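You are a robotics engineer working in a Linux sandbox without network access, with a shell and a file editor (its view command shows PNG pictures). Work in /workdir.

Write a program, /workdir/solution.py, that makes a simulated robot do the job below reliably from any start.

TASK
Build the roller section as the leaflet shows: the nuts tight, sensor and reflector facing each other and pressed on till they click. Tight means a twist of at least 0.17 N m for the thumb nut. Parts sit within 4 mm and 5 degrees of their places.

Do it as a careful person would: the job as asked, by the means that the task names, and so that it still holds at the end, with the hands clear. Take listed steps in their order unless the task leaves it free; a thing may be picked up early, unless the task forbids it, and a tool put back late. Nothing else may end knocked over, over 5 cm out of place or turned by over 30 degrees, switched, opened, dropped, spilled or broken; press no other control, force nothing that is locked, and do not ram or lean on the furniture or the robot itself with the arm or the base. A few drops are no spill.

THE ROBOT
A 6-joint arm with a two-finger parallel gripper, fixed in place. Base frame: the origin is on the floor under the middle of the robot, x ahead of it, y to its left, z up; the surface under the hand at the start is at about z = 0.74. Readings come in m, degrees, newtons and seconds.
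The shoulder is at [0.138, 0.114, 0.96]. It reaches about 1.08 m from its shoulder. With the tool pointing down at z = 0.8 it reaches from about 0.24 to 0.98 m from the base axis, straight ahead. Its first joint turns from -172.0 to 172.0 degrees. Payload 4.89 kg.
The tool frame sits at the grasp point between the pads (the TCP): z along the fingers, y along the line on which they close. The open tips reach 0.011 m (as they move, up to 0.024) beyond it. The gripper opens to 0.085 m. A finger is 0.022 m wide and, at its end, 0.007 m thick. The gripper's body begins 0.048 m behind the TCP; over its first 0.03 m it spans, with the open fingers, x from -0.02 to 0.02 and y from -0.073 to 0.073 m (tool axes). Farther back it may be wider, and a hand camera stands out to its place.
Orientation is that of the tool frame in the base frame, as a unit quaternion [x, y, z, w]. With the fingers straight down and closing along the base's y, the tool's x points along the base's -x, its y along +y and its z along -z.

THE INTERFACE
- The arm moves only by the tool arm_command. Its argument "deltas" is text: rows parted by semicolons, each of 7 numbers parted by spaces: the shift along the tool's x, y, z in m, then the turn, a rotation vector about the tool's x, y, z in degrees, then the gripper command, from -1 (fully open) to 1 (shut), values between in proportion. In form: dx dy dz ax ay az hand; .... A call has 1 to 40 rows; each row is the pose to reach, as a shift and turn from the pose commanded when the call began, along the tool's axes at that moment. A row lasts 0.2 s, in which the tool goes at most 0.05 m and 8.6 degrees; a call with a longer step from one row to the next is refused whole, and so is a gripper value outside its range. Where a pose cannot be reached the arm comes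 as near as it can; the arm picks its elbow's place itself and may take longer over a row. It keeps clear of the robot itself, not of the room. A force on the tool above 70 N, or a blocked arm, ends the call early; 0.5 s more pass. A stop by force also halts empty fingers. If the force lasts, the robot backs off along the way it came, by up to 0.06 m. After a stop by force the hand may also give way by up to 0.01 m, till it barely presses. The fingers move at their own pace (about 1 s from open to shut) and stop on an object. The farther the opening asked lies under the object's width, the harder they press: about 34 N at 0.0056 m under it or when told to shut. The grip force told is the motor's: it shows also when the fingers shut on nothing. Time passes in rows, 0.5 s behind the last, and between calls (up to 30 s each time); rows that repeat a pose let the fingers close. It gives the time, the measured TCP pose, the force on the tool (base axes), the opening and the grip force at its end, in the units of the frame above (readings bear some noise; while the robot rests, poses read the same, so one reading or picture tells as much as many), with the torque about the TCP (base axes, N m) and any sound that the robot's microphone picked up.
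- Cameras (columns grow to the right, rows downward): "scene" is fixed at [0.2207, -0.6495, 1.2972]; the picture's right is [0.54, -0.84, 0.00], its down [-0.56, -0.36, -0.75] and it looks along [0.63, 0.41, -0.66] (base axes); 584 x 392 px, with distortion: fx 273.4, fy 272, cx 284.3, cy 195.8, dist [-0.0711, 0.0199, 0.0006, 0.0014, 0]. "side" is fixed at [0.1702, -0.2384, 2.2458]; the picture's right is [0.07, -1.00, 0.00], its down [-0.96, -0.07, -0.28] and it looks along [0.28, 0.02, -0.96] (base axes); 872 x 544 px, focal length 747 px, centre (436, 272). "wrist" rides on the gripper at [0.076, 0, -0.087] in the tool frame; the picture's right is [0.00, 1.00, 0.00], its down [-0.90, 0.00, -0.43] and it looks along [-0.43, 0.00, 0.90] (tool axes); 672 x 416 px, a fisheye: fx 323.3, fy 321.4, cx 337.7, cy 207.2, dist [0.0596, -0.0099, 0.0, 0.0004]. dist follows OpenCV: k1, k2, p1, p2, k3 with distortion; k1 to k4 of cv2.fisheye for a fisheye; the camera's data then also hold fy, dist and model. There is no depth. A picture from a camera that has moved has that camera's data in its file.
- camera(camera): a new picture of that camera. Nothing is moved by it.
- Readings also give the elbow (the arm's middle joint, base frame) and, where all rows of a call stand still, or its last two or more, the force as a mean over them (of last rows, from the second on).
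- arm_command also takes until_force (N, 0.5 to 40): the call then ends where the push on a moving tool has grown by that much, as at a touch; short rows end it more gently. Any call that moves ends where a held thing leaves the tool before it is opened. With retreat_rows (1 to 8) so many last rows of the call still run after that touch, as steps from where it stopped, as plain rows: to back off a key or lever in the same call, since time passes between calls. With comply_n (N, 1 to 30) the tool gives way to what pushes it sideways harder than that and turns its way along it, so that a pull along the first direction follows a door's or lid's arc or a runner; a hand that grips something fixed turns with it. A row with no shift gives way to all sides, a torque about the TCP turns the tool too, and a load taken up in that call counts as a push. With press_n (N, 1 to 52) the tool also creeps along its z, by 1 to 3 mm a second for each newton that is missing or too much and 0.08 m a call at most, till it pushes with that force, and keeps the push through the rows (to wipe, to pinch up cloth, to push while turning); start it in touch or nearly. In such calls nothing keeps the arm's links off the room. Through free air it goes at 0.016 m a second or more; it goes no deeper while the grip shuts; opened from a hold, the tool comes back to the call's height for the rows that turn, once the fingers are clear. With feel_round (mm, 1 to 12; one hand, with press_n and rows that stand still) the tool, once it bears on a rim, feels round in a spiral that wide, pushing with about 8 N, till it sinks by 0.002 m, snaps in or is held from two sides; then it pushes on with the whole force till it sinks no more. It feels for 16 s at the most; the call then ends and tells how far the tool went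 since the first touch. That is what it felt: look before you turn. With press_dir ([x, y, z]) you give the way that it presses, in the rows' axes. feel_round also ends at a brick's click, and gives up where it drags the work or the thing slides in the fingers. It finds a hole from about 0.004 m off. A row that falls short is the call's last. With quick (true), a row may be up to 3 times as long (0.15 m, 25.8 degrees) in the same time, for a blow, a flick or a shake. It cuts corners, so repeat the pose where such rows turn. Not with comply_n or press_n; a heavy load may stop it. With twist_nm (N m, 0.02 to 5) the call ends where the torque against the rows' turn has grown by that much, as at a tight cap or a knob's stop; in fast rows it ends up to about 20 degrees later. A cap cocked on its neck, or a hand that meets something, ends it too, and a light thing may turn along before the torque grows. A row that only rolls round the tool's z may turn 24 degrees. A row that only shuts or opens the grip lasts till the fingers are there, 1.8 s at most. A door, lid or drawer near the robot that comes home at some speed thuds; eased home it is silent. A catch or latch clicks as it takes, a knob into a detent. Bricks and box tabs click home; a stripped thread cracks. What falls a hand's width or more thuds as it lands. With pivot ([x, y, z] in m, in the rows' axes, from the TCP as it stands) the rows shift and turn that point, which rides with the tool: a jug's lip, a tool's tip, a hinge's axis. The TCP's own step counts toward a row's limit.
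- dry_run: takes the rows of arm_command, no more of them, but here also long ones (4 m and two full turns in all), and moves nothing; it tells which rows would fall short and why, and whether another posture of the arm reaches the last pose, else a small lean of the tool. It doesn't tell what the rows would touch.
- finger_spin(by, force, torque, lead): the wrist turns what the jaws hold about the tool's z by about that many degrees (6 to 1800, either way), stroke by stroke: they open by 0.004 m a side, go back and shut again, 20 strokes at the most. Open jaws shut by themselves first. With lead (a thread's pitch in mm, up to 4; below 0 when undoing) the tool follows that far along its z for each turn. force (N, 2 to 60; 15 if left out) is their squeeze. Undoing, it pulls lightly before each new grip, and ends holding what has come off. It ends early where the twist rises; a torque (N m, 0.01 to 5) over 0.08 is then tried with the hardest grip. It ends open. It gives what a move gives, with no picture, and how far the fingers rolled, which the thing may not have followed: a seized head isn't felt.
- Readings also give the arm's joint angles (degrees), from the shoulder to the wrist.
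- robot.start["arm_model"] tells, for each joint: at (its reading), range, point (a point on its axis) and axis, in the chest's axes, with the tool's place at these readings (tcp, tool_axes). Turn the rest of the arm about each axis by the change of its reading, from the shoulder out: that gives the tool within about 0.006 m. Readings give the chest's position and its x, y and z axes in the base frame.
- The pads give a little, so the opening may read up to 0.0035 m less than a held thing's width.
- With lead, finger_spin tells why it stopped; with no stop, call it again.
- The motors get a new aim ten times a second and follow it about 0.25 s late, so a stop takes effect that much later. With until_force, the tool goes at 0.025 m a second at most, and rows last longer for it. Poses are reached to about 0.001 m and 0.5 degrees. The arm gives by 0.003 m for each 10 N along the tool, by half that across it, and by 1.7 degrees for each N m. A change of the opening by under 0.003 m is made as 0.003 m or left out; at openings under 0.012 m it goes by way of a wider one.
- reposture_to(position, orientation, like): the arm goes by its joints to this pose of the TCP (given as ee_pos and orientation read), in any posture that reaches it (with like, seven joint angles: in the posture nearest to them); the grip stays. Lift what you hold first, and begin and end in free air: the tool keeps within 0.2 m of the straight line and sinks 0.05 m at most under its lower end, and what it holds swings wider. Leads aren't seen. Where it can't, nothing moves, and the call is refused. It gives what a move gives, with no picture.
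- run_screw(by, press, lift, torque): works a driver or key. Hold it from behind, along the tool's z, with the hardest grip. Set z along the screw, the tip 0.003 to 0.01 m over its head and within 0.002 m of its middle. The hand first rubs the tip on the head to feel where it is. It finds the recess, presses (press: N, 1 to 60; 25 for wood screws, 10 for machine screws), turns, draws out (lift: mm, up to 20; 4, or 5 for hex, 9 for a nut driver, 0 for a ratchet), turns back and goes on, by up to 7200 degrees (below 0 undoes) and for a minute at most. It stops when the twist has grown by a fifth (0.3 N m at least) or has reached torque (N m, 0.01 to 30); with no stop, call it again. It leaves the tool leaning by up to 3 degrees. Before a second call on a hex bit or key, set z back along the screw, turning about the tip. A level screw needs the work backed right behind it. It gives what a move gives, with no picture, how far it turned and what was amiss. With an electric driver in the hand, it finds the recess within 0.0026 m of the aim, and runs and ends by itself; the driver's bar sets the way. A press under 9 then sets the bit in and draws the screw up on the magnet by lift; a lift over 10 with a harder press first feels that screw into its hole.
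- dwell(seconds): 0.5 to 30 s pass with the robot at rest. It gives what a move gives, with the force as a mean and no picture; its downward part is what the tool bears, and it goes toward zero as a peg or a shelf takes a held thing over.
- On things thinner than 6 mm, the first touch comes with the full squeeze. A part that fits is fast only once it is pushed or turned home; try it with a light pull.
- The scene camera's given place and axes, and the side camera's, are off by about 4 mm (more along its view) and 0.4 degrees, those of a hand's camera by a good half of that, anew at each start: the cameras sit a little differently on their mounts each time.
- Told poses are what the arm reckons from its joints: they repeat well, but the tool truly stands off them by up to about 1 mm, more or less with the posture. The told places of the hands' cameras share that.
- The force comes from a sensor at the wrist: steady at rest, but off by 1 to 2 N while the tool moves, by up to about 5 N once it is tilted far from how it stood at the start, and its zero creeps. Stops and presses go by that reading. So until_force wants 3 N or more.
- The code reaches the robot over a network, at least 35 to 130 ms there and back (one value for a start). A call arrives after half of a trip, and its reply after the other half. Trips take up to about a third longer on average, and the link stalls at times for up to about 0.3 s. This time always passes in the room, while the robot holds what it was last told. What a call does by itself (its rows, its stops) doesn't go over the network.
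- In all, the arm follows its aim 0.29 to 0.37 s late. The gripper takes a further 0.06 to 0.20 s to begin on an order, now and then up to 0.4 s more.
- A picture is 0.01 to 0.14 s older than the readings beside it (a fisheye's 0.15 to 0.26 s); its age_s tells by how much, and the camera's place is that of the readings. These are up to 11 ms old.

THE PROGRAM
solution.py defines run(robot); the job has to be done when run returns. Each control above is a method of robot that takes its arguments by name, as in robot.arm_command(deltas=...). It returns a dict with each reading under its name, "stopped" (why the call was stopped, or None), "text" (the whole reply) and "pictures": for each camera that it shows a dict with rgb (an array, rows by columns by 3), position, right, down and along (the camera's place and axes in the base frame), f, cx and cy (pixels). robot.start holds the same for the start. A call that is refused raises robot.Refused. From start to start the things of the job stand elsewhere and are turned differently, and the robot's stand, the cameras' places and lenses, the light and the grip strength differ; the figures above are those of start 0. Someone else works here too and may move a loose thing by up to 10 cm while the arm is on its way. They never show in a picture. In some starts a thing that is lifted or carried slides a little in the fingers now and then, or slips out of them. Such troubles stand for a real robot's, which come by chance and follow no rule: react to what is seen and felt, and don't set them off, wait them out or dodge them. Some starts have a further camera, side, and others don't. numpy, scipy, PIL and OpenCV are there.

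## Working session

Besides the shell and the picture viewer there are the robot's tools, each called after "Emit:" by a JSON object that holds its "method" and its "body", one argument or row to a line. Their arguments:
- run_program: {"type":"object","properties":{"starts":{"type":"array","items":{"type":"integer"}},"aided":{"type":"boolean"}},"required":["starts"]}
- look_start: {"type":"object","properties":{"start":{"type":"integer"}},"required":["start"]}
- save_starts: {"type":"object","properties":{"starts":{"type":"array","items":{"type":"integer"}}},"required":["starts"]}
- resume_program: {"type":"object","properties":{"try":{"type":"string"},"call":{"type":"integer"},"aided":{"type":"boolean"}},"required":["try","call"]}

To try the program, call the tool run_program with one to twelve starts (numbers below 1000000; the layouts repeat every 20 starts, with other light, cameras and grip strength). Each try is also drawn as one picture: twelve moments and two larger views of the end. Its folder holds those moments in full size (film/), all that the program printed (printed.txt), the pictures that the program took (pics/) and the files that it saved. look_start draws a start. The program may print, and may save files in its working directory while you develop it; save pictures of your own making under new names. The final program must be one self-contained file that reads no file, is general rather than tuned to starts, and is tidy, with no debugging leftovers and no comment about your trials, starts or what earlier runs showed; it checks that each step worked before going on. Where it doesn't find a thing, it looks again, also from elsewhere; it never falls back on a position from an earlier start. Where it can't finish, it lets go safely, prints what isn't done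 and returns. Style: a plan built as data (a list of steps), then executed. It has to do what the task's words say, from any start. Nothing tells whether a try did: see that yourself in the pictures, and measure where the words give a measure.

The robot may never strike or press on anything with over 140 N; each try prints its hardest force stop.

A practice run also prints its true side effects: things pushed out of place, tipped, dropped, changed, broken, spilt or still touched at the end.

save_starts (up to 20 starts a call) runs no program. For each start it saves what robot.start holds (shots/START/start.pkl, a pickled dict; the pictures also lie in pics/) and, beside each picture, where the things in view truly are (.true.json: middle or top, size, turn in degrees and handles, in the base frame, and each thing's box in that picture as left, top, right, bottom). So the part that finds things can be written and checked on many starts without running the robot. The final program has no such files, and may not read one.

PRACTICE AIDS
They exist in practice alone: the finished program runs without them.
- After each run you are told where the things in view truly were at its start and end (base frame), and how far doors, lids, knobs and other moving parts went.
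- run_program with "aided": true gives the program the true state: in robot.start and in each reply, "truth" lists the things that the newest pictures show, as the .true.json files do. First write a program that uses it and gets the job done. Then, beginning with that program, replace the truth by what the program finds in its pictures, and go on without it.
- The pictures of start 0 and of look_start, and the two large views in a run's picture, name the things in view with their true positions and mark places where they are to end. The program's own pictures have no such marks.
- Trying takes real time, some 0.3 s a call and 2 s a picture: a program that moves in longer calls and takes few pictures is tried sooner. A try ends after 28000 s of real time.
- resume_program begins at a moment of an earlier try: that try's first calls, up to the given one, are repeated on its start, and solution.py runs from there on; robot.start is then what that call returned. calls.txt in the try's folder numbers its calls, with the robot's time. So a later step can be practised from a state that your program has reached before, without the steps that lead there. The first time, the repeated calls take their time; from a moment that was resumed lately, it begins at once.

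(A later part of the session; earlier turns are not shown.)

```bash
cd /workdir; cat src/d_view.py src/e_fit.py
```

```text
# ---------------------------------------------------------------- pictures

# The left finger's outline in the wrist picture (columns from the middle, rows) by the opening.
FINGER_OPENINGS = (0.0, 0.040, 0.085)
FINGER_OUTLINES = np.array([
    [(0, 236), (0, 280), (0, 345), (0, 420), (258, 420), (100, 307), (42, 303), (35, 252), (18, 236)],
    [(48, 239), (46, 278), (63, 345), (60, 420), (279, 420), (166, 307), (106, 300), (94, 260), (68, 239)],
    [(110, 254), (103, 290), (128, 355), (96, 420), (303, 420), (246, 326), (172, 316), (158, 283), (131, 254)]])


class View:
    """A wrist picture with the place it was taken from."""

    def __init__(self, picture, opening, mount, bench_colour=None):
        self.rgb = np.ascontiguousarray(picture['rgb'])
        self.told = shift(*picture['position'])
        axes = np.array([picture['right'], picture['down'], picture['along']]).T
        self.told[:3, :3] = Rotation.from_matrix(axes).as_matrix()
        self.pose = self.told @ mount
        self.focal = np.array([picture['f'], picture['fy']])
        self.centre = np.array([picture['cx'], picture['cy']])
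        self.lens = np.array(picture['dist'], float)
        self.soft = np.sqrt(cv2.GaussianBlur(self.rgb.astype(np.float32), (0, 0), 0.7) + 6.0)
        self.clear = self._clear_of_hand(opening)
        logs = np.log(cv2.GaussianBlur(self.rgb.astype(np.float32), (0, 0), 1.0) + 8)
        tones = np.dstack([logs[..., 0] - logs[..., 1], logs[..., 2] - logs[..., 1], logs.mean(2)])
        warmth = tones[..., 0] - tones[..., 1]
        bench = tones[self.clear & (tones[..., 0] > 0.05) & (warmth > 0.25) & (warmth < 1.1)]
        self.bench_colour = np.median(bench, axis=0) if bench_colour is None else bench_colour
        self.colours = self._colours(*np.moveaxis(tones - self.bench_colour, 2, 0))

    @staticmethod
    def _colours(red, blue, light):
        """Masks by colour, from the tones against those of the bench, which shadows leave alone."""
        grey = (blue - red > 0.24) & (red > -0.5) & (red < 0.0) & (blue > 0.07) & (blue < 0.55)
        return dict(solid=np.hypot(red, blue) > 0.16, grey=grey, dark=grey & (light < -0.2),
                    blue=(red < -0.3) & (blue > 0.47), green=(red < -0.5) & (blue < 0.15),
                    yellow=(blue < -0.3) & (abs(red) < 0.4), red=(red > 0.28) & (blue > -0.05))

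    def _clear_of_hand(self, opening):
        rows, columns = self.rgb.shape[:2]
        outline = np.apply_along_axis(lambda v: np.interp(opening, FINGER_OPENINGS, v), 0, FINGER_OUTLINES)
        hand = np.zeros((rows, columns), np.uint8)
        for side in (-1, 1):
            cv2.fillPoly(hand, [np.int32(outline * (side, 1) + (self.centre[0], 0))], 1)
        hand[394:, 200:-200] = 1
        hand = cv2.dilate(hand, cv2.getStructuringElement(cv2.MORPH_ELLIPSE, (19, 19)))
        v, u = np.mgrid[:rows, :columns]
        clear = (hand == 0) & (np.hypot(u - self.centre[0], v - self.centre[1]) < 368)
        clear[:3] = clear[-3:] = clear[:, :3] = clear[:, -3:] = False
        return clear

    @property
    def eye(self):
        return self.pose[:3, 3]

    def _bend(self, angle):
        return angle * (1 + np.polyval(np.r_[self.lens[::-1], 0], angle * angle))

    def pixels(self, local):
        """Where points given in the camera's own axes show."""
        radius = np.hypot(local[..., 0], local[..., 1]) + 1e-12
        scale = self._bend(np.minimum(np.arctan2(radius, local[..., 2]), 1.6)) / radius
        return self.centre + self.focal * local[..., :2] * scale[..., None]

    def project(self, points):
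        return self.pixels(apply(inverse(self.pose), points))

    def on_level(self, pixels, level):
        """The points at that height which the pixels show."""
        offset = (np.asarray(pixels, float) - self.centre) / self.focal
        radius = np.linalg.norm(offset, axis=-1, keepdims=True) + 1e-12
        angles = np.linspace(0, 1.6, 400)
        angle = np.interp(radius, self._bend(angles), angles)
        rays = np.concatenate([offset / radius * np.sin(angle), np.cos(angle)], -1) @ self.pose[:3, :3].T
        return self.eye + rays * (level - self.eye[2]) / np.minimum(rays[..., 2:], -1e-3)

    def shows(self, pixels, colour=None):
        mask = self.clear & self.colours[colour] if colour else self.clear
        return sample(mask.view(np.uint8), pixels, cv2.INTER_NEAREST) > 0

    def grain(self, point):
        """How much of a thing at that point one pixel covers."""
        return np.linalg.norm(point - self.eye) / self.focal[0]


def sample(image, pixels, mode=cv2.INTER_LINEAR):
    """The image's values at an array of pixel positions; zero outside the picture."""
    listed = np.float32(pixels).reshape(-1, 2)
    grid = np.zeros((len(listed) // 1024 + 1, 1024, 2), np.float32)
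    grid.reshape(-1, 2)[:len(listed)] = listed
    values = cv2.remap(image, grid, None, mode).reshape(-1, *image.shape[2:])
    return values[:len(listed)].reshape(*pixels.shape[:-1], *image.shape[2:])


@dataclass
class Matches:
    """Points of a drawing, each with the edge found in a picture along its normal."""
    points: np.ndarray
    normals: np.ndarray
    targets: np.ndarray
    weights: np.ndarray

    def errors(self, view, seen_from):
        """Pixel errors if the part has the pose seen_from in the camera's axes."""
        return (view.pixels(apply(seen_from, self.points)) * self.normals).sum(1) - self.targets


def covers(shape, pose, view, points, margin=0.0):
    """Which of the points the thing hides from the camera."""
    local = inverse(pose)
    return shape.depths(apply(local, points), apply(local, view.eye), margin) < 1


def visible_edges(view, shape, pose, hidden_by):
    """Points on the thing's visible edges, with their pixels and the edges' directions there."""
    points, tangents = shape.edges(apply(inverse(pose), view.eye))
    seen = view.shows(view.project(apply(pose, points)))
    for other, place in hidden_by:
        seen[seen] = ~covers(other, place, view, apply(pose, points[seen]), 0.7 * MM)
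    pixels = view.project(apply(pose, points))
    along = view.project(apply(pose, points + tangents * 0.2 * MM)) - pixels
    seen &= np.linalg.norm(along, axis=1) > 0.03
    return points[seen], pixels[seen], unit(along[seen])


def match_outline(view, shape, pose, reach, hidden_by=()):
    """For each point of the outline, the nearest place across it where the bare bench begins."""
    points, pixels, along = visible_edges(view, shape, pose, hidden_by)
    normals = along[:, ::-1] * (1, -1)
    level = apply(pose, shape.corners)[:, 2].min() - 0.01
    ahead, behind = (covers(shape, pose, view, view.on_level(pixels + k * normals, level)) for k in (2, -2))
    normals[ahead] *= -1
    steps = np.arange(-reach, reach + 1)
    lines = pixels[:, None] + steps[:, None] * normals[:, None]
    solid = view.shows(lines, 'solid')
    merit = (solid[:, :-1] & ~solid[:, 1:] & view.shows(lines[:, 1:])) / (1 + abs(steps[:-1]))
    weights = 1.0 * ((ahead != behind) & merit.any(1))
    return Matches(points, normals, (pixels * normals).sum(1) + steps[merit.argmax(1)], weights)


def match_edges(view, shape, pose, reach, hidden_by=(), floor=0.12):
    """For each visible edge point, the clearest edge within reach pixels across it."""
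    points, pixels, along = visible_edges(view, shape, pose, hidden_by)
    normals = along[:, ::-1] * (1, -1)
    steps = np.arange(-reach - 1.5, reach + 1.6, 0.5)
    lines = pixels[:, None] + steps[:, None] * normals[:, None]
    profile = sum(sample(view.soft, lines + k * along[:, None], cv2.INTER_CUBIC) for k in (-1.2, 0, 1.2)) / 3
    slope = np.sqrt(((profile[:, 2:] - profile[:, :-2]) ** 2).mean(2)) * view.shows(lines[:, 1:-1])
    before, at, after, steps = slope[:, :-2], slope[:, 1:-1], slope[:, 2:], steps[2:-2]
    peaks = (at >= before) & (at > after) & (np.minimum(before, after) > 0) & (at > floor)
    merit = peaks * np.sqrt(at) * np.exp(-0.5 * (steps / (0.6 * reach)) ** 2)
    best = np.arange(len(points)), merit.argmax(1)
    before, at, after = before[best], at[best], after[best]
    offset = steps[best[1]] + 0.25 * (after - before) / np.maximum(2 * at - before - after, 1e-6)
    weights = peaks[best] * np.minimum(at / (5 * floor), 1.0)
    return Matches(points, normals, (pixels * normals).sum(1) + offset * peaks[best], weights)


def solve(errors, start, weights, spread, scale, rounds=4):
    """Robust least squares; spread tells how far each unknown is expected to be from zero."""
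    values = np.array(start, float)
    prior = np.diag(1 / np.square(spread))
    for _ in range(rounds):
        error = errors(values)
        slopes = np.array([errors(values + step) - error for step in np.eye(len(values)) * 1e-6]) / 1e-6
        weighted = slopes * weights / (1 + (error / scale) ** 2) ** 2
        values -= np.linalg.solve(weighted @ slopes.T + prior, weighted @ error + prior @ values)
    return values


# ---------------------------------------------------------------- fitting drawings to pictures

# How far a fit may move a thing: along x, y, z (m) and about them (radians).
ON_BENCH = (0.02, 0.02, 0.0003, 0.001, 0.001, 0.2)
ON_THINGS = (0.01, 0.01, 0.005, 0.1, 0.1, 0.2)
ON_SEAT = (0.003, 0.003, 0.002, 0.02, 0.02, 0.05)
FRAME_PLAY = (0.005, 0.005, 0.0005, 0.002, 0.002, 0.03)
HELD_STILL = (0.002, 0.001, 0.0007, 0.006, 0.01, 0.006)
HELD_SLID = (0.01, 0.001, 0.01, 0.006, 0.1, 0.006)


@dataclass
class Fit:
    """A pose, the share of the drawing's edges that the pictures bear out, and that share where it is least."""
    pose: np.ndarray
    support: float
    firmness: float


def middle_of(shape, pose):
    return apply(pose, (shape.corners.min(0) + shape.corners.max(0)) / 2)


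def fit(shape, pose, views, spread=ON_BENCH, pivot=None, hidden_by=(), search=0.003, outline=0.0):
    """Moves a pose onto the pictures' edges, as far as spread allows along and about the pivot's axes.

    It looks for edges up to search away, and before that for the thing's outline up to outline away.
    """
    pivot = shift(*middle_of(shape, pose)) if pivot is None else pivot
    base, values = inverse(pivot) @ pose, np.zeros(6)
    eyes = [inverse(view.pose) @ pivot for view in views]
    grain = min(view.grain(pivot[:3, 3]) for view in views)
    widest = np.clip(search / grain, 3.0, 16.0)
    stages = [(match_outline, max(4, round(outline / grain * part))) for part in (1, 0.7, 0.4) if outline]
    stages += [(match_edges, round(2 * reach) / 2) for reach in np.geomspace(widest, 1.5, 2 + int(widest ** 0.5))]
    for matcher, reach in stages + stages[-1:]:
        matches = [matcher(view, shape, pose, reach, hidden_by) for view in views]
        weights = np.concatenate([match.weights for match in matches])

        def errors(step):
            moved = twist(step) @ base
            return np.concatenate([m.errors(view, eye @ moved) for m, view, eye in zip(matches, views, eyes)])

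        values = solve(errors, values, 0.3 * weights / reach, spread, 0.8 * reach, rounds=3)
        pose = pivot @ twist(values) @ base
    close = np.minimum(3 * weights, 1) * np.exp(-0.5 * (errors(values) / math.hypot(0.55, 0.17 * MM / grain)) ** 2)
    ways = unit(np.array([errors(values + step) - errors(values) for step in np.eye(6)[:3] * 1e-5]).T)[:, :2]
    shares = np.linalg.eigvals(np.linalg.solve(ways.T @ ways + 2 * np.eye(2), ways.T * close @ ways))
    if shape.axis is not None:
        pose = pose @ turn(shape.axis, math.degrees(untwist(inverse(pose) @ pivot @ base)[3:] @ shape.axis))
    return Fit(pose, close.sum() / (len(close) + 10), shares.real.min())


def calibrate(views, pose, mount):
    """The camera's true seat on the hand, and the frame's pose, from several views of the bare frame."""
    values = np.r_[untwist(mount), np.zeros(4)]
    spread = (0.003, 0.003, 0.004, 0.005, 0.005, 0.005, 0.02, 0.02, 0.0001, 0.1)

    def frame_at(step):
        return pose @ flat(step[6:9], math.degrees(step[9]))

    for reach in (6, 4, 3, 2, 1.5, 1.5):
        matches = [match_edges(view, FRAME, frame_at(values), reach) for view in views]

        def errors(step):
            seat, frame = twist(step), frame_at(step)
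            return np.concatenate([m.errors(view, inverse(view.told @ seat) @ frame)
                                   for m, view in zip(matches, views)])

        weights = np.concatenate([match.weights for match in matches])
        values = solve(errors, values, 0.05 * weights / reach, spread, 0.7 * reach)
        for view in views:
            view.pose = view.told @ twist(values)
    return twist(values), frame_at(values)


def likeness(kind, pose, views, hidden_by=()):
    """How well the thing's outline, at that pose, encloses its colour in the pictures: 0 to 1."""
    right = wrong = own = 0.0
    for view in views:
        outline = np.clip(view.project(apply(pose, kind.shape.points)), 0, view.clear.shape[::-1])
        grain = view.grain(middle_of(kind.shape, pose))
        rim = max(4 * MM, 4 * grain)
        low, high = outline.min(0) - 1.5 * rim / grain, outline.max(0) + 1.5 * rim / grain
        pitch = max(1, round(np.prod(high - low) ** 0.5 / 70))
        pixels = np.mgrid[int(low[0]):int(high[0]):pitch, int(low[1]):int(high[1]):pitch].reshape(2, -1).T
        ends = view.on_level(pixels, apply(pose, kind.shape.corners)[:, 2].min() - rim)
        seen = view.shows(pixels) & covers(kind.shape, pose, view, ends, rim)
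        for shape, place in hidden_by:
            ends_above = view.on_level(pixels[seen], middle_of(kind.shape, pose)[2])
            seen[seen] = ~covers(shape, place, view, ends_above, grain)
        pixels, ends = pixels[seen], ends[seen]
        inside = covers(kind.shape, pose, view, ends, -min(grain, 1.5 * MM))
        outside = ~covers(kind.shape, pose, view, ends, grain)
        coloured = view.shows(pixels, kind.colour)
        filled = coloured | view.shows(pixels, 'solid')
        right += pitch ** 2 * (inside & filled).sum()
        wrong += pitch ** 2 * ((inside & ~filled) | (outside & coloured)).sum()
        own += pitch ** 2 * (inside & coloured).sum()
    return min(right, 2.5 * own) / (right + wrong + 10)


def marks_agree(kind, pose, views):
    """Whether the faces that show have the colour they should have."""
    votes = 0
    for point, normal, colour, coloured in kind.marks:
        point = apply(pose, np.array([point]) * MM)
        for view in views:
            pixel = view.project(point)
            if unit(view.eye - point[0]) @ pose[:3, :3] @ normal > 0.35 and view.shows(pixel)[0]:
                votes += 1 if view.shows(pixel, colour)[0] == coloured else -1
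    return votes >= 0
```

```bash
cd /workdir; cat src/f_find.py src/g_arm.py
```

```text
# ---------------------------------------------------------------- finding things

CELL = 0.0025


def plan_grid(low, high, level):
    x, y = np.meshgrid(np.arange(low[0], high[0], CELL), np.arange(low[1], high[1], CELL), indexing='ij')
    return np.dstack([x, y, np.full_like(x, level)])


def edge_maps(image, floor):
    """Where the image has edges: the cosine and the sine of twice their angle."""
    down, right = (np.atleast_3d(cv2.Sobel(image, -1, *order)) / 8 for order in ((0, 1), (1, 0)))
    energy = (down ** 2 + right ** 2).mean(2) + floor ** 2
    return [(down ** 2 - right ** 2).mean(2) / energy, 2 * (down * right).mean(2) / energy]


def plan_of(views, grid, colours):
    """Maps from above: for each colour 1 where it lies, -1 where it doesn't, 0 where unseen; then the edges."""
    maps, total = np.zeros((len(colours) + 2, *grid.shape[:2]), np.float32), 1e-3
    for view in views:
        pixels = view.project(grid)
        weight = unit(view.eye - grid)[..., 2] ** 8 * view.shows(pixels)
        edges = edge_maps(sample(cv2.GaussianBlur(view.soft, (0, 0), 1.0), pixels), 0.25)
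        maps += weight * np.array([2 * view.shows(pixels, colour) - 1 for colour in colours] + edges)
        total = total + weight
    return np.float32(maps / total)


def tops(things, points):
    """The height of the uppermost of the things over each point, or else that of the point."""
    eye = points.reshape(-1, 3).mean(0) + 50 * Z
    depths = [shape.depths(apply(inverse(pose), points.reshape(-1, 3)), apply(inverse(pose), eye))
              for shape, pose in things]
    return eye[2] + np.min(depths, 0).reshape(points.shape[:-1]) * (points[..., 2] - eye[2])


def stencils(shape, pose, yaws):
    """For each yaw, weights for the thing's footprint, for a rim round it and for its outline's edges."""
    size = int(np.linalg.norm(apply(pose, shape.corners)[:, :2], axis=1).max() / CELL) + 5
    grid = plan_grid([-size * CELL] * 2, [(size + 0.5) * CELL] * 2, -0.002)
    footprint = np.float32(tops([(shape, pose)], grid) > -0.001)
    widened = cv2.dilate(footprint, cv2.getStructuringElement(cv2.MORPH_ELLIPSE, (7, 7)))
    for yaw in yaws:
        rotation = cv2.getRotationMatrix2D((size, size), yaw, 1.0)
        inside, rim = (cv2.warpAffine(part, rotation, part.shape) for part in (footprint, widened - footprint))
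        edges = edge_maps(cv2.GaussianBlur(inside, (0, 0), 0.6), 0.25)
        yield [inside / inside.sum(), rim / rim.sum(), *(edges / np.hypot(*edges).sum())]


def candidates(kind, rest, views, area, level, count, taken=(), shape=None, yaws=None):
    """The places (flat poses) within the area where the thing's footprint suits the maps best."""
    shape = shape or kind.shape
    yaws = np.arange(0, 180, kind.yaw_step) if yaws is None else yaws
    corners = apply(rest, shape.corners)
    border = np.linalg.norm(corners[:, :2], axis=1).max() + 0.01
    grid = plan_grid(area[0] - border, area[1] + border, level + 0.5 * corners[:, 2].max())
    own, solid, *edges = plan_of(views, grid, (kind.colour, 'solid'))
    layers = [(own + solid) / 2, -0.7 * own, *edges]
    merit = np.array([sum(cv2.filter2D(layer, -1, weights, borderType=cv2.BORDER_CONSTANT)
                          for layer, weights in zip(layers, stencil)) for stencil in stencils(shape, rest, yaws)])
    tinted = cv2.dilate(own, np.ones((7, 7))) > 0 if kind.colour != 'grey' else solid > 0
    best = merit.max(0) * ((grid[..., :2] >= area[0]) & (grid[..., :2] <= area[1])).all(2)
    best *= tinted | (shape is FRAME)
    for other, place in taken:
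        best[best > 0.6] *= ~other.holds(apply(inverse(place), grid[best > 0.6]), 0.003)
    found = []
    while len(found) < count and best.max() > 0.6:
        cell = np.unravel_index(best.argmax(), best.shape)
        found.append(flat((*grid[cell][:2], level), yaws[merit[:, cell[0], cell[1]].argmax()]))
        local = apply(inverse(found[-1] @ rest), grid.reshape(-1, 3))
        near = shape.holds(local, 0.012 if shape is not ROLLER else -0.005).reshape(best.shape)
        best[near | (np.linalg.norm(grid - grid[cell], axis=2) < 0.015)] = 0
    return found


def dropped(shape, pose, things, bench):
    """The pose that the thing comes to when it sinks straight down onto the other things."""
    middle, points = middle_of(shape, pose), apply(pose, shape.hull)
    floor = tops(things, points * (1, 1, 0) + bench * Z)
    ups = unit(np.mgrid[-0.6:0.61:0.03, -0.6:0.61:0.03, 1:2].reshape(3, -1).T)
    heights = (floor - ups @ (points - middle).T).max(1)
    best = np.argmin(heights + 0.002 * np.linalg.norm(ups[:, :2], axis=1))
    tilt = turn(unit(np.cross(ups[best], Z)), math.degrees(math.acos(min(1.0, ups[best, 2]))))
    return shift(*middle[:2], heights[best]) @ tilt @ shift(*-middle) @ pose


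@dataclass
class Sighting:
    pose: np.ndarray
    merit: float
    likeness: float
    support: float
    firmness: float


def best_views(views, shape, pose, count=2):
    """The views that show most of the thing, from close by and from above."""
    points = apply(pose, shape.points[::5])
    worth = [(view.shows(view.project(points)) * unit(view.eye - points)[:, 2] ** 2).mean()
             / view.grain(points.mean(0)) for view in views]
    return [views[i] for i in np.argsort(worth)[::-1][:count] if worth[i] >= 0.5 * max(worth)]


def judge(kind, pose, views, hidden_by=(), **options):
    """Fits a guess to the pictures and rates the result."""
    views = best_views(views, kind.shape, pose)
    result = fit(kind.shape, pose, views, hidden_by=hidden_by, **options)
    alike = likeness(kind, result.pose, views, hidden_by)
    merit = (alike + result.support) * (1.0 if marks_agree(kind, result.pose, views) else 0.7)
    return Sighting(result.pose, merit, alike, result.support, result.firmness)


def guesses(kind, views, area, level, count, taken):
    """For each likely place at that level, the poses that a thing of the kind could have there."""
    for standing, turns in ((True, kind.turns), (False, (0, 180))):
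        rests = [kind.resting(rest) for rest in kind.rests if (abs(rest[2, 2]) > 0.9) == standing]
        for place in candidates(kind, rests[0], views, area, level, count, taken) if rests else ():
            yield [place @ turn(Z, yaw) @ rest for rest in rests for yaw in turns]


def ranked(sightings):
    return sorted(sightings, key=lambda sighting: -sighting.merit)


def find(kind, views, area, bench, count, things=()):
    """Sightings of things of a kind that rest on the bench within the area, the likeliest first."""
    return ranked(ranked(judge(kind, pose, views, things, outline=0.012) for pose in poses)[0]
                  for poses in guesses(kind, views, area, bench, count, things))


def find_fallen(kind, views, area, bench, things):
    """Sightings of things of a kind that lie on or against other things."""
    return [ranked(judge(kind, dropped(kind.shape, pose, things, bench), views, things, spread=ON_THINGS, search=0.007)
                   for pose in poses)[0]
            for height in (0.01, 0.03, 0.05) for poses in guesses(kind, views, area, bench + height, 6, things)]


def find_bench(views, level):
    """The corners of the bench's top."""
    grid = plan_grid((0.15, -1.0), (1.4, 1.0), level)
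    _, labels, sizes, _ = cv2.connectedComponentsWithStats(np.uint8(plan_of(views, grid, ('solid',))[0] < -0.5))
    top = grid[labels == 1 + sizes[1:, cv2.CC_STAT_AREA].argmax(), :2]
    return np.percentile(top, (0.3, 99.7), axis=0)


def find_leaflet(views, area, bench):
    """The leaflet, by the lower edge of its sheet, which faces the robot."""
    places = candidates(THE_LEAFLET, np.eye(4), views, area + [(0.15, 0.2), (-0.05, -0.2)], bench, 6,
                        shape=LEAFLET_FOOT, yaws=np.arange(-135, -44, 3))
    sightings = [judge(THE_LEAFLET, place, views, search=0.006, outline=0.03) for place in places]
    return sorted(sightings, key=lambda sighting: -sighting.support)


def find_rack(views, area, bench):
    """The full rack, by the brake roller that lies in one of its slots."""
    seat = shift(z=RACK_LEVEL * MM)
    sightings = []
    for place in candidates(BRAKE_ROLLER, seat, views, area, bench, 2):
        place = judge(BRAKE_ROLLER, place @ seat, views, search=0.008).pose @ inverse(seat)
        sightings += [judge(THE_RACK, place @ shift(x * MM), views, outline=0.006) for x in SLOTS]
    return ranked(sightings)


# ---------------------------------------------------------------- the arm

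FULL_OPENING = 0.085
CAMERA = np.array([0.076, 0.0, -0.087])
CAMERA_TILT = 25.4


def tip_reach(opening):
    """How far the finger tips stand beyond the TCP."""
    return 0.0572 * math.sqrt(1 - (opening / 0.1143 - 0.1) ** 2) - 0.0329


class Kinematics:
    """Joint angles and wrist places for a tool pose, in the posture that the arm starts in."""

    def __init__(self, start):
        model = start['arm_model']
        points, side = np.array(model['point']), np.array(model['axis'][1])
        self.base = points[0] + start['chest position']
        self.upper, self.fore = (np.linalg.norm(np.cross(points[b] - points[a], side)) for a, b in ((1, 3), (3, 4)))
        self.link = abs((points[6] - points[5]) @ model['axis'][5])
        self.offset = side @ (points[6] - points[0])
        self.hand = (model['tcp'] - points[5]) @ model['tool_axes'][2]
        self.limits = np.array(model['range'])[[0, 1, 3, 4, 5, 6]]

    def solve(self, pose):
        """The six angles and the places of elbow and wrist joints, or None beyond the arm's length."""
        fingers = pose[:3, 2]
        wrist = pose[:3, 3] - self.hand * fingers - self.base
        pan = math.atan2(wrist[1], wrist[0]) - math.asin(min(1.0, self.offset / math.hypot(*wrist[:2])))
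        out, side = np.array([math.cos(pan), math.sin(pan), 0]), np.array([-math.sin(pan), math.cos(pan), 0])
        across = unit(np.cross(side, fingers))
        second = wrist + self.link * across
        ahead, up = second @ out, second[2]
        cosine = (ahead ** 2 + up ** 2 - self.upper ** 2 - self.fore ** 2) / (2 * self.upper * self.fore)
        if abs(cosine) >= 1:
            return None
        elbow = math.acos(cosine)
        shoulder = math.atan2(ahead, up) - math.atan2(self.fore * math.sin(elbow), self.upper + self.fore * cosine)
        pitch = shoulder + elbow - math.atan2(across[2], -across @ out)
        roll = math.atan2(-across @ pose[:3, 1], across @ pose[:3, 0])
        angles = np.degrees([pan, shoulder, elbow, pitch, math.acos(side @ fingers), roll])
        joint = self.upper * (out * math.sin(shoulder) + Z * math.cos(shoulder))
        return angles, self.base + np.array([joint, second - side * self.offset, second, wrist])

    def reaches(self, pose, margin=1.0):
        """Whether the pose is well inside the joints' ranges and away from stretched postures."""
        solution = self.solve(pose)
        if solution is None:
            return False
        room = np.minimum(solution[0] - self.limits[:, 0], self.limits[:, 1] - solution[0])
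        return bool((room > margin * np.array([5, 5, 16, 8, 5, 4])).all() and 22 < solution[0][4] < 158)

    def line(self, start, goal, step=0.04, swing=7.5):
        """Poses along a straight way that turns the wrist round the side on which it has room."""
        ends = []
        for pose in (start, goal):
            axis = np.cross(-Z, pose[:3, 2])
            lean = unit(axis) * math.atan2(np.linalg.norm(axis), -pose[2, 2])
            yaw = heading(-(twist(np.r_[0, 0, 0, -lean]) @ pose)[:3, 0])
            solution = self.solve(pose)
            near = solution[0][0] - solution[0][5] if solution else ends[0][6] if ends else yaw
            ends.append(np.r_[pose[:3, 3], lean, near + wrap(yaw - near)])
        change = ends[1] - ends[0]
        angle = math.hypot(math.degrees(np.linalg.norm(change[3:6])), change[6])
        count = max(1, math.ceil(max(np.linalg.norm(change[:3]) / step, angle / swing) - 1e-6))
        values = ends[0] + np.arange(1, count + 1)[:, None] / count * change
        return [twist(v[:6]) @ hand_pose((0, 0, 0), v[6]) for v in values]


class Setback(Exception):
    """Something went wrong that another attempt may mend."""


class Arm:
    """Moves the tool to poses in the base frame and keeps the latest readings."""

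    def __init__(self, robot):
        self.robot = robot
        self.kinematics = Kinematics(robot.start)
        self.jaws = -1.0
        self.holding = 0.0
        self.sounds = ''
        self.take(robot.start)

    def take(self, reply):
        self.reply = reply
        self.pose = shift(*reply['ee_pos'])
        self.pose[:3, :3] = Rotation.from_quat(reply['orientation']).as_matrix()
        self.opening = reply['opening']
        self.force = np.array(reply.get('mean force', reply['contact_force']))
        self.sounds += str(reply.get('heard', ''))
        if self.opening < self.holding - 0.0035 or 'left the tool' in str(reply.get('stopped')):
            self.holding = 0.0
            raise Setback('the part slipped out of the fingers')
        return reply

    def send(self, poses, **options):
        """Runs one row for each pose; tells whether the arm went all the way without a stop."""
        origin = self.pose
        for first in range(0, len(poses), 40):
            batch = poses[first:first + 40]
            steps = [untwist(inverse(origin) @ pose) for pose in batch]
            rows = '; '.join(' '.join('%.5f' % v for v in (*s[:3], *np.degrees(s[3:]), self.jaws)) for s in steps)
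            if self.take(self.robot.arm_command(deltas=rows, **options))['stopped']:
                return False
            origin = batch[-1]
        return gap(self.pose, origin)[0] < 0.01

    def path(self, waypoints, **pace):
        poses = [self.pose]
        for waypoint in waypoints:
            poses += self.kinematics.line(poses[-1], waypoint, **pace)
        return poses[1:]

    def move(self, *waypoints, step=0.04, swing=7.5, **options):
        poses = self.path(waypoints, step=step, swing=swing)
        return self.send(poses + poses[-1:] * 2, **options)

    def feel(self, way, force):
        """Goes slowly by that shift; tells whether it got there without a touch."""
        count = math.ceil(np.linalg.norm(way) / 0.002)
        return self.send([shift(*way * k / count) @ self.pose for k in range(1, count + 1)], until_force=force)

    def settle(self, goal, within, degrees, point=np.zeros(3)):
        """Brings a point of the tool to its place at the goal pose, closer than the arm's own steps do.

        Those steps vary a little in size, so that each small swing out and back ends somewhere else.
        """
        for _ in range(24):
            askew = np.degrees(untwist(goal @ inverse(self.pose))[3:])
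            miss = apply(goal, point) - apply(self.pose, point)
            if abs(askew[2]) > degrees or np.linalg.norm(askew[:2]) > 0.55:
                target, swing = goal, goal @ turn(Z, 1.0)
            elif np.linalg.norm(miss[:2]) > within or abs(miss[2]) > 1.2 * MM:
                target = shift(*miss) @ self.pose
                swing = shift(1.5 * MM, 1.5 * MM) @ target
            else:
                return
            self.send([swing, target, target])

    def set_opening(self, opening):
        self.holding = 0.0
        self.jaws = float(np.clip(1 - 2 * opening / FULL_OPENING, -1, 1))
        self.send([self.pose])
```

```bash
cd /workdir; cat src/h_scene.py src/i_worker.py
```

```text
# ---------------------------------------------------------------- what stands where, and what the hand clears

def block_points(x, y, z, pitch):
    """Points on the surface of a block given by its three ranges (mm)."""
    axes = [np.linspace(low, high, 1 + math.ceil((high - low) / pitch)) for low, high in (x, y, z)]
    points = np.stack(np.meshgrid(*axes), -1).reshape(-1, 3)
    return points[((points == points.min(0)) | (points == points.max(0))).any(1)] * MM


HOVER, LIFT = 0.07, 0.04
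LEANS = (0, 15, -15, 30, -30, 45, -45, -53, -60)
BALL = unit(block_points((-1, 1), (-1, 1), (-1, 1), 0.5))
HAND_BODY = np.vstack([block_points((-20, 20), (-63, 63), (-78, -48), 12),
                       block_points((-38, 38), (-48, 48), (-150, -78), 14),
                       block_points((38, 98), (-28, 28), (-120, -70), 12),
                       block_points((-42, 42), (-42, 42), (-240, -150), 22)])


def finger_points(opening):
    tip, inner = tip_reach(opening) / MM, opening / 2 / MM
    finger = np.vstack([block_points((-11, 11), (inner, inner + 7.5), (tip - 14, tip), 5),
                        block_points((-11, 11), (inner, inner + 10.5), (tip - 24, tip - 16), 6),
                        block_points((-11, 11), (inner, inner + 14), (tip - 36, tip - 26), 7),
                        block_points((-14, 14), (inner, inner + 31), (-70, tip - 36), 10)])
    return np.vstack([finger, finger * (1, -1, 1)])


@dataclass(eq=False)
class Part:
    kind: Kind
    pose: np.ndarray

    @property
    def middle(self):
        return middle_of(self.kind.shape, self.pose)


@dataclass
class Grip:
    """A tool pose at which to shut the fingers on a part, and the part's pose in the tool's axes then."""
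    pose: np.ndarray
    held: np.ndarray
    width: float
    opening: float
    roll: float
    cost: float


@dataclass
class Transfer:
    """A grip, and where the part goes with it: to a seat on the frame, or else to a pose on the bench."""
    grip: Grip
    seat: np.ndarray = None
    spot: np.ndarray = None


def grips_on(part, level, leans):
    """Ways to grip a part where it rests, leaning about the line between the pads or rolled across it."""
    for site in part.kind.sites:
        across, point = part.pose[:3, :3] @ site.across, apply(part.pose, np.array(site.point) * MM)
        slope = math.degrees(math.asin(np.clip(across[2], -1, 1)))
        if abs(slope) > (8 if part.kind.shape is NUT else 35):
            continue
        width = site.width * MM
        opening = width + (0.008 if part.kind.shape is ROLLER else 0.015)
        for side, lean, roll in itertools.product((-1, 1), leans, site.rolls if len(leans) > 1 else (0,)):
            facing = flat(point, heading(across) - 90 * side)
            square = facing @ turn(X, side * slope) @ turn(Y, 180 - lean)
            pose = facing @ turn(X, side * slope * (abs(slope) > 10) + roll) @ turn(Y, 180 - lean)
            corner = 0.011 * abs(pose[2, 0]) + (opening / 2 + 0.007) * abs(pose[2, 1])
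            depth = min(site.depth * MM, (point[2] - level - site.floor * MM - corner) / -pose[2, 2])
            back = shift(z=depth - tip_reach(width))
            blind = pose[:3, 0] @ part.pose[:3, :3] @ site.outlook < 0
            cost = site.cost + 0.5 * abs(lean) + 1.5 * abs(roll) + abs(slope) + 40 * blind
            yield Grip(pose @ back, inverse(square @ back) @ part.pose, width, opening, roll, cost)


@dataclass
class Scene:
    kinematics: Kinematics
    level: float = 0.74
    area: np.ndarray = None
    frame: np.ndarray = None
    fixtures: list = field(default_factory=list)
    loose: list = field(default_factory=list)
    fitted: list = field(default_factory=list)

    def assembly(self):
        """The parts that sit on the frame, as shapes with poses."""
        return [(kind.shape, self.frame @ seat) for kind, seat in self.fitted]

    def obstacles(self, without=None):
        frame = [] if self.frame is None else [(FRAME, self.frame)] + self.assembly()
        return frame + self.fixtures + [(part.kind.shape, part.pose) for part in self.loose if part is not without]

    def touches(self, points, margin, without=None):
        low, high = points.min(0) - margin, points.max(0) + margin
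        for shape, pose in self.obstacles(without):
            corners = apply(pose, shape.corners)
            if (corners.max(0) > low).all() and (corners.min(0) < high).all():
                near = points[points[:, 2] < corners[:, 2].max() + margin]
                if shape.holds(apply(inverse(pose), near), margin).any():
                    return True
        return False

    def has_room(self, shape, pose):
        """Whether a thing at that pose would be clear of the other things."""
        middle = middle_of(shape, pose)
        core = middle + 0.7 * (apply(pose, shape.hull) - middle)
        return not self.touches(np.vstack([core, middle]), -0.0015)

    def admits(self, pose, opening, margin, without=None, load=None):
        """Whether the arm reaches the pose with its fingers and load that far from all things."""
        if not self.kinematics.reaches(pose):
            return False
        wrist = self.kinematics.solve(pose)[1][1:]
        body = np.vstack([apply(pose, HAND_BODY), (wrist[:, None] + 0.06 * BALL).reshape(-1, 3)])
        ends = apply(pose, finger_points(opening) if load is None else np.vstack([finger_points(opening), load]))
        return (body[:, 2].min() > self.level + 0.015 and ends[:, 2].min() > self.level + margin - 0.004
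                and not self.touches(ends, margin, without) and not self.touches(body, max(margin, 0.012), without))

    def route(self, start, goal, opening, load=None):
        """Waypoints from one pose in free air to another, no higher than they have to be."""
        inward = unit((self.kinematics.base - (start[:3, 3] + goal[:3, 3]) / 2) * (1, 1, 0))
        lowest = min(start[2, 3], goal[2, 3])
        for margin, height, detour in itertools.product((0.018, 0.008), np.arange(0, 0.32, 0.02), (0, 0.08, 0.16)):
            ends = [raised(pose, max(0, lowest + height - pose[2, 3])) for pose in (start, goal)]
            line = self.kinematics.line(*ends)
            waypoints = [ends[0], shift(*inward * detour) @ line[len(line) // 2], ends[1]] if detour else ends
            poses = [pose for a, b in zip(waypoints, waypoints[1:]) for pose in self.kinematics.line(a, b, 0.02)]
            risers = self.kinematics.line(start, ends[0], 0.02) + self.kinematics.line(ends[1], goal, 0.02)
            if (all(self.admits(pose, opening, margin, load=load) for pose in poses)
                    and all(self.admits(pose, opening, 0.002, load=load) for pose in risers)):
                return waypoints + [goal]
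        return None

    def grips(self, part, leans=(0,), rest=None):
        """The grips that can be had on a part, the best first; with rest, those that can set it down so."""
        grips = grips_on(part, self.level, leans)
        if rest is not None:
            grips = [grip for grip in grips if self.clears_bench(part.kind.resting(rest) @ inverse(grip.held), grip)]
        for grip in sorted(grips, key=lambda grip: grip.cost):
            if (self.kinematics.reaches(raised(grip.pose, LIFT)) and self.admits(grip.pose, grip.opening, 0.001)
                    and self.admits(grip.pose @ shift(z=-HOVER), FULL_OPENING, 0.008)):
                grip.cost += 0 if self.admits(grip.pose, grip.opening, 0.0045, part) else 15
                yield grip

    def spinning_grips(self, foot, now):
        """Upright tool poses round a nut whose foot is at that point, the nearest to the present one first."""
        for yaw in sorted(range(-180, 180, 30), key=abs):
            pose = hand_pose(foot + 0.035 * Z, heading(-now[:, 0]) + yaw)
            if self.kinematics.reaches(pose) and self.admits(raised(pose, 0.05), 0.04, 0.008):
                yield pose

    @staticmethod
    def clears_bench(pose, grip):
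        return (pose[2, 2] < -0.49 and apply(pose, HAND_BODY)[:, 2].min() > 0.015
                and apply(pose, finger_points(grip.opening))[:, 2].min() > 0.001)

    def is_free(self, points, margin, without=None):
        """Whether the points are well on the bench and outside the boxes round all things."""
        for shape, pose in self.obstacles(without):
            local = apply(inverse(pose), points)
            if ((local > shape.low.min(0) - margin) & (local < shape.high.max(0) + margin)).all(1).any():
                return False
        return bool(((points[:, :2] > self.area[0] + 0.05) & (points[:, :2] < self.area[1] - 0.05)).all())

    def spots(self, part):
        """Free points of the bench within easy reach, the handiest first."""
        points = plan_grid(*self.area, self.level)[::12, ::12].reshape(-1, 3)
        unhandy = abs(np.linalg.norm((points - self.kinematics.base)[:, :2], axis=1) - 0.62)
        costs = np.linalg.norm(points - part.middle, axis=1) + 1.5 * np.maximum(unhandy - 0.1, 0)
        return (points[i] for i in np.argsort(costs) if unhandy[i] < 0.2 and self.is_free(points[i:i + 1], 0.05, part))

    def to_seat(self, part, seats):
        """The transfer with an upright hand that needs the least turning of the wrist, if there is one."""
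        options = []
        for grip, seat in itertools.product(self.grips(part), seats):
            goal = self.frame @ seat @ inverse(grip.held)
            if goal[2, 2] < -0.9 and self.kinematics.reaches(goal) and self.kinematics.reaches(raised(goal, HOVER)):
                rolls = [self.kinematics.solve(pose)[0][5] for pose in (grip.pose, goal)]
                options.append((grip.cost + 0.02 * (abs(rolls[1]) + abs(rolls[1] - rolls[0])), goal, grip, seat))
        return next((Transfer(grip, seat) for _, goal, grip, seat in sorted(options, key=lambda option: option[0])
                     if self.admits(goal, grip.opening, 0.001, part)), None)

    def to_bench(self, part, grips, rest, useful):
        """A transfer by one of the grips that leaves the part resting that way at a free and useful place."""
        for point in itertools.islice(self.spots(part), 60 if grips else 0):
            spots = [flat(point, yaw) @ part.kind.resting(rest) for yaw in range(0, 360, 20)]
            spots = [spot for spot in spots if self.is_free(apply(spot, part.kind.shape.hull), 0.03, part)]
            options = [(grip, spot, spot @ inverse(grip.held)) for grip in grips for spot in spots]
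            options.sort(key=lambda o: o[0].cost + 0.1 * gap(o[0].pose, o[2])[1] + 100 * (1 + o[2][2, 2]))
            for grip, spot, goal in options:
                if (self.kinematics.reaches(goal, 1.5) and self.kinematics.reaches(raised(goal, HOVER))
                        and self.admits(goal, grip.opening, 0.003, part)
                        and self.admits(goal @ shift(z=-HOVER), grip.opening, 0.008, part)):
                    if self.supposing(part, spot, useful):
                        return Transfer(grip, spot=spot)
        return None

    @staticmethod
    def supposing(part, pose, question):
        """The answer to the question if the part were at that pose."""
        actual, part.pose = part.pose, pose
        answer = question()
        part.pose = actual
        return answer

    def transfer(self, part, seats):
        """The next move on a part's way: to its seat, else upright onto the bench, else to a handier rest."""
        upright = part.kind.rests[0]

        def seating():
            return self.to_seat(part, seats)

        def turning(rest=upright):
            return list(itertools.islice(self.grips(part, LEANS, rest), 8))

        transfer = seating() or self.to_bench(part, turning(), upright, seating)
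        for rest in sorted(part.kind.rests, key=lambda rest: -rest[2, :3] @ part.pose[2, :3]):
            transfer = transfer or self.to_bench(part, turning(rest), rest, lambda: seating() or turning())
        if transfer is None:
            raise Setback('the hand cannot get at the %s' % part.kind.name)
        return transfer


# ---------------------------------------------------------------- looking, carrying, picking up

# Where the camera goes to see the whole bench: x, y and the tool's lean.
OVERVIEWS = (((0.62, 0.22, -14), (0.62, -0.08, -14), (0.44, -0.40, -18), (0.60, -0.45, -10), (0.66, -0.42, 10),
              (0.66, -0.08, 8)),
             ((0.70, 0.25, 5), (0.46, 0.15, -20), (0.44, -0.15, -20), (0.42, -0.55, -15), (0.58, -0.52, 10),
              (0.72, -0.25, 5)))
OVERVIEW_HEIGHT = 0.45


def eye_pose(eye, yaw, lean):
    return hand_pose(eye, yaw, lean) @ shift(*-CAMERA)


def around(point, radius):
    return point[:2] + np.array([[-radius], [radius]])


class Worker:
    """The arm, its camera and what is known of the bench."""

    def __init__(self, robot, kit):
        self.robot, self.kit = robot, kit
        self.arm = Arm(robot)
        self.scene = Scene(self.arm.kinematics)
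        self.stations = itertools.cycle(OVERVIEWS)
        self.mount, self.bench_colour = np.eye(4), None
        self.rack = self.part = self.grip = self.held = None

    def look(self):
        picture = self.robot.camera(camera='wrist')['pictures']['wrist']
        view = View(picture, self.arm.opening, self.mount, self.bench_colour)
        self.bench_colour = view.bench_colour
        keep_state(self)  # dev
        return view

    def travel(self, goal):
        load = apply(self.held, self.part.kind.shape.hull) if self.part else None
        waypoints = self.scene.route(self.arm.pose, goal, self.arm.opening, load)
        if waypoints is None:
            raise Setback('there is no free way for the hand')
        pace = dict(step=0.025, swing=5.0) if self.part else {}
        if not self.arm.move(*waypoints, **pace):
            raise Setback('the arm was stopped on its way')

    def look_from(self, poses):
        """Views from those of the poses that the arm gets to."""
        views = []
        for pose in poses:
            if self.scene.admits(pose, FULL_OPENING, 0.02) and self.scene.route(self.arm.pose, pose, FULL_OPENING):
                self.travel(pose)
                views.append(self.look())
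        return views

    def overview(self):
        return self.look_from(eye_pose((x, y, self.scene.level + OVERVIEW_HEIGHT), 0.4 * heading((x, y)), lean)
                              for x, y, lean in next(self.stations))

    def look_round(self, point, yaws, height):
        """Views of a point from several sides."""
        return self.look_from(flat(point, heading(point) + yaw) @ eye_pose((-0.16 * height, 0, height), 0, 0)
                              for yaw in yaws)

    def search(self, what, finder, views):
        """What the finder makes of these views, or else of new ones from other places, which then replace them."""
        for again in (False, True, True):
            if again:
                views[:] = self.overview()
            found = finder(views)
            if found:
                return found[0]
        raise Setback('the %s cannot be found' % what)

    def frames_in(self, views):
        sightings = find(THE_FRAME, views, self.scene.area, self.scene.level, 2)
        trace('frames', [(s.pose[:2, 3], s.likeness, s.support) for s in sightings])  # dev
        return [sighting.pose for sighting in sightings if sighting.support > 0.3]

    def survey(self):
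        """Finds the frame, calibrates the camera on it, and finds everything else."""
        scene = self.scene
        self.arm.set_opening(FULL_OPENING)
        views = self.overview()
        scene.area = find_bench(views, scene.level)
        scene.frame = self.search('frame', self.frames_in, views)
        leaflet = self.search('leaflet', lambda seen: [s.pose for s in find_leaflet(seen, scene.area, scene.level)
                                                       if s.support > 0.3], views)
        scene.fixtures = [(LEAFLET, leaflet)]
        close = self.look_round(scene.frame[:3, 3], (30, 110, -130, -50), 0.31)
        if len(close) < 2:
            raise Setback('the frame cannot be seen from close by')
        rough = fit(FRAME, scene.frame, close, outline=0.01).pose
        rough = flat((*rough[:2, 3], scene.level), heading(rough[:, 0]))
        mount, scene.frame = calibrate(close + best_views(views, FRAME, rough, 3), rough, self.mount)
        trace('mount', untwist(mount) * 1e3, 'frame', scene.frame[:3, 3], heading(scene.frame[:, 0]), [fit(FRAME, scene.frame, [view], search=0).support for view in close])  # dev
        if min(fit(FRAME, scene.frame, [view], search=0).support for view in close) < 0.4:
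            raise Setback('the frame is no longer where it was')
        self.mount = mount
        for view in views:
            view.pose = view.told @ mount
        rack = self.search('rack', lambda seen: [s.pose for s in find_rack(seen, scene.area, scene.level)
                                                 if s.likeness > 0.88], views)
        scene.fixtures.append((RACK, rack))
        self.rack = [rack @ shift(x * MM, 0, RACK_LEVEL * MM) for x in SLOTS]
        brake = max(self.rack, key=lambda seat: likeness(BRAKE_ROLLER, seat, best_views(views, ROLLER, seat)))
        scene.loose = [Part(BRAKE_ROLLER if seat is brake else STEEL_ROLLER, seat) for seat in self.rack]
        self.find_loose(views)

    def missing(self, kind):
        """How many parts of a kind are neither on the frame nor at a known place."""
        known = [part.kind for part in self.scene.loose] + [fitted for fitted, _ in self.scene.fitted]
        return self.kit.count(kind) - known.count(kind)

    def adopt(self, kind, sightings):
        """Takes the best sightings that have room to be true for the missing parts of a kind."""
        trace('sightings', kind.name, [(middle_of(kind.shape, s.pose), round(s.pose[2, 2], 1), round(s.likeness, 2), round(s.support, 2), round(s.firmness, 2)) for s in ranked(sightings)[:self.missing(kind) + 2] if s.likeness > 0.5])  # dev
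        for seen in ranked(sightings):
            if (self.missing(kind) and seen.likeness > 0.65 and seen.support > 0.45 and seen.firmness > 0.2
                    and self.scene.has_room(kind.shape, seen.pose)):
                self.scene.loose.append(Part(kind, seen.pose))

    def find_loose(self, views, lost_at=None):
        """Finds the missing parts: on the bench, in the slots and, round where one was lost, on other things."""
        scene = self.scene
        slots = self.rack + [scene.frame @ shift(x * MM, 0, AXLE_LEVEL * MM) for x in SLOTS]
        for kind in [kind for kind in dict.fromkeys(self.kit) if self.missing(kind)]:
            things = scene.obstacles()
            sightings = find(kind, views, scene.area, scene.level, 2 * self.missing(kind) + 1, things)
            if kind.shape is ROLLER:
                sightings += [judge(kind, slot, views, things) for slot in slots if scene.has_room(ROLLER, slot)]
            self.adopt(kind, [seen for seen in sightings if seen.support > 0.6 or lost_at is None])
            if self.missing(kind) and lost_at is not None:
                self.adopt(kind, sightings + find_fallen(kind, views, around(lost_at, 0.2), scene.level, scene.obstacles()))

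    def take_stock(self):
        """Finds the frame and the loose parts anew; rollers in the rack are kept until they are missed."""
        scene = self.scene
        lost_at = np.r_[self.arm.pose[:2, 3], scene.level]
        views = self.look_round(lost_at, (-70, 0, 70), 0.28) + self.overview()
        seen = fit(FRAME, scene.frame, best_views(views, FRAME, scene.frame), hidden_by=scene.assembly())
        trace('frame again', seen.support)  # dev
        if seen.support < 0.4:
            scene.frame = self.search('frame', self.frames_in, views)
        scene.loose = [part for part in scene.loose if any(gap(part.pose, slot)[0] < 0.005 for slot in self.rack)]
        self.find_loose(views, lost_at)

    def locate(self, part):
        """Measures a loose part from close by."""
        view, others = self.look(), self.scene.obstacles(part)
        seen = judge(part.kind, part.pose, [view], others)
        trace('judged', part.kind.name, (middle_of(part.kind.shape, seen.pose) - part.middle) * 1e3, seen.likeness, seen.support, seen.firmness)  # dev
        if part.kind.shape is not ROLLER:
            found = find(part.kind, [view], around(part.middle, 0.02), self.scene.level, 1, others)
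            if found and found[0].merit > seen.merit + 0.1:
                seen = found[0]
                trace('found', (middle_of(part.kind.shape, seen.pose) - part.middle) * 1e3, seen.pose[2, :3], seen.likeness, seen.support)  # dev
        sketch('locate', view, [(part.kind.shape, seen.pose)])  # dev
        if seen.support < 0.35 or seen.likeness < 0.6:
            self.scene.loose.remove(part)
            raise Setback('the %s is no longer where it was' % part.kind.name)
        part.pose = seen.pose

    def approach(self, part, seats):
        """Brings the open hand over a part; gives the next move on the part's way to one of the seats."""
        self.arm.jaws = -1.0
        for _ in range(4):
            transfer, expected = self.scene.transfer(part, seats), part.pose
            self.travel(transfer.grip.pose @ shift(z=-HOVER))
            self.locate(part)
            distance, angle = gap(expected, part.pose)
            if distance < 0.004 and angle < 4:
                transfer.grip.pose = part.pose @ inverse(expected) @ transfer.grip.pose
                return transfer
        raise Setback('the %s looks different each time' % part.kind.name)

    def straddle(self, part, pose, opening):
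        """Lowers the open fingers round a part and sees that it is still there."""
        arm = self.arm
        arm.set_opening(opening)
        above = pose @ shift(z=-0.035)
        arm.move(above)
        arm.settle(above, 0.4 * MM, 0.4)
        if not arm.feel(pose[:3, 3] - arm.pose[:3, 3], 8):
            raise Setback('a finger met something beside the %s' % part.kind.name)
        view = self.look()
        others = [thing for thing in self.scene.obstacles() if gap(thing[1], part.pose)[0] > 0.01]
        seen = judge(part.kind, part.pose, [view], others)
        trace('between', part.kind.name, (middle_of(part.kind.shape, seen.pose) - part.middle) * 1e3, gap(seen.pose, part.pose)[1], seen.likeness, seen.support, seen.firmness)  # dev
        sketch('between', view, [(part.kind.shape, seen.pose)])  # dev
        if seen.likeness < 0.55 or seen.firmness < 0.15 or gap(seen.pose, part.pose)[0] > 0.004:
            raise Setback('the %s has been moved' % part.kind.name)

    def pick(self, part, grip):
        arm = self.arm
        trace('grip', part.kind.name, math.degrees(math.acos(min(1, -grip.pose[2, 2]))), grip.roll, grip.width, grip.pose[:3, 3])  # dev
        self.scene.loose.remove(part)
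        self.grip, self.held = grip, grip.held
        self.straddle(part, grip.pose, grip.opening)
        arm.set_opening(0)
        trace('shut', arm.opening)  # dev
        if not -0.0035 < arm.opening - grip.width < (0.009 if grip.roll else 0.002):
            raise Setback('the fingers did not shut squarely on the %s' % part.kind.name)
        self.part, arm.holding = part, grip.width
        if not arm.move(raised(arm.pose, LIFT), step=0.005, until_force=9):
            self.part, arm.holding = None, 0.0
            raise Setback('the %s does not come free' % part.kind.name)

    def measure_held(self, view):
        """Finds how the part sits in the fingers; tells whether that could be made out."""
        shape, pads = self.part.kind.shape, self.arm.pose @ shift(z=tip_reach(self.arm.opening) - 0.008)
        expected = inverse(pads) @ self.arm.pose @ self.held
        result = still = fit(shape, pads @ expected, [view], HELD_STILL, pads, search=0)
        if still.support < 0.68 or still.firmness < 0.55:
            slides = [shift(x * MM, 0, z * MM) @ turn(Y, tilt) @ expected
                      for x, z, tilt in itertools.product((-6, 0, 6), (-4, 4), (-18, -10, -5, 0, 5, 10, 18))]
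            trials = [fit(shape, pads @ slide, [view], HELD_SLID, pads, search=0.004) for slide in slides]

            def worth(trial):
                distance, angle = gap(pads @ expected, trial.pose)
                return trial.support + trial.firmness - 0.1 * (trial is not still) - 8 * distance - 0.008 * angle

            result = max([still] + trials, key=worth)
        trace('held', self.part.kind.name, *[x for r in (still, result) for x in (untwist(inverse(pads) @ r.pose @ inverse(expected)) * 1e3, r.support, r.firmness)], '' if result is still else 'SLID')  # dev
        self.held = inverse(self.arm.pose) @ result.pose
        true_held(self, pads, expected)  # dev
        sketch('held', view, [(shape, result.pose)])  # dev
        return result.support > 0.35

    def measure_frame(self, view):
        scene, tool = self.scene, self.arm.pose
        hidden_by = scene.assembly() + ([(self.part.kind.shape, tool @ self.held)] if self.part else [])
        pivot = shift(*tool[:2, 3], scene.level + RAIL_TOP * MM)
        result = fit(FRAME, scene.frame, [view], FRAME_PLAY, pivot, hidden_by)
        trace('frame', untwist(inverse(pivot) @ result.pose @ inverse(scene.frame) @ pivot) * 1e3, result.support, result.firmness)  # dev
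        if result.support < 0.4:
            raise Setback('the frame is no longer where it was')
        scene.frame = result.pose

    def release(self):
        """Opens the fingers and draws them back."""
        self.part = None
        self.arm.set_opening(self.grip.opening)
        self.arm.move(self.arm.pose @ shift(z=-0.05), step=0.01)

    def put_down(self, spot):
        """Lowers the held part to that pose until it touches, and lets go."""
        part, arm = self.part, self.arm

        def above():
            poses = [raised(spot @ inverse(held), 0.03) for held in (self.held, self.grip.held)]
            return poses[0] if arm.kinematics.reaches(poses[0]) and poses[0][2, 2] < -0.45 else poses[1]

        self.travel(above())
        self.measure_held(self.look())
        arm.move(above(), step=0.01)
        arm.feel(-0.04 * Z, 4)
        trace('put down', (arm.pose - spot @ inverse(self.held))[:3, 3] * 1e3)  # dev
        self.release()
        part.pose = spot
        self.scene.loose.append(part)

    def fetch(self, kind, seats):
        """Ends with a part of that kind in the hand; gives the seat that it can go on as it is held."""
        parts = [part for part in self.scene.loose if part.kind is kind]
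        if not parts:
            raise Setback('there is no %s in sight' % kind.name)
        part = min(parts, key=lambda part: np.linalg.norm(part.middle - apply(self.scene.frame, seats[0][:3, 3])))
        for _ in range(6):
            transfer = self.approach(part, seats)
            self.pick(part, transfer.grip)
            if transfer.seat is not None:
                return transfer.seat
            self.put_down(transfer.spot)
        raise Setback('the %s cannot be gripped as it has to be' % kind.name)

    def free_hand(self):
        """Puts a held part back where it came from, and lifts the open hand clear of everything."""
        arm = self.arm
        if arm.holding and arm.move(raised(arm.pose, 0.02), step=0.005, until_force=6):
            self.put_down(self.part.pose)
        elif self.grip and 0.002 < arm.opening < 0.07:
            self.release()
        self.part = None
        heights = [height for height in (0.02, 0.04, 0.06) if arm.kinematics.reaches(raised(arm.pose, height))]
        arm.move(raised(arm.pose, max(heights, default=0.0)), step=0.02)
        arm.set_opening(FULL_OPENING)
```

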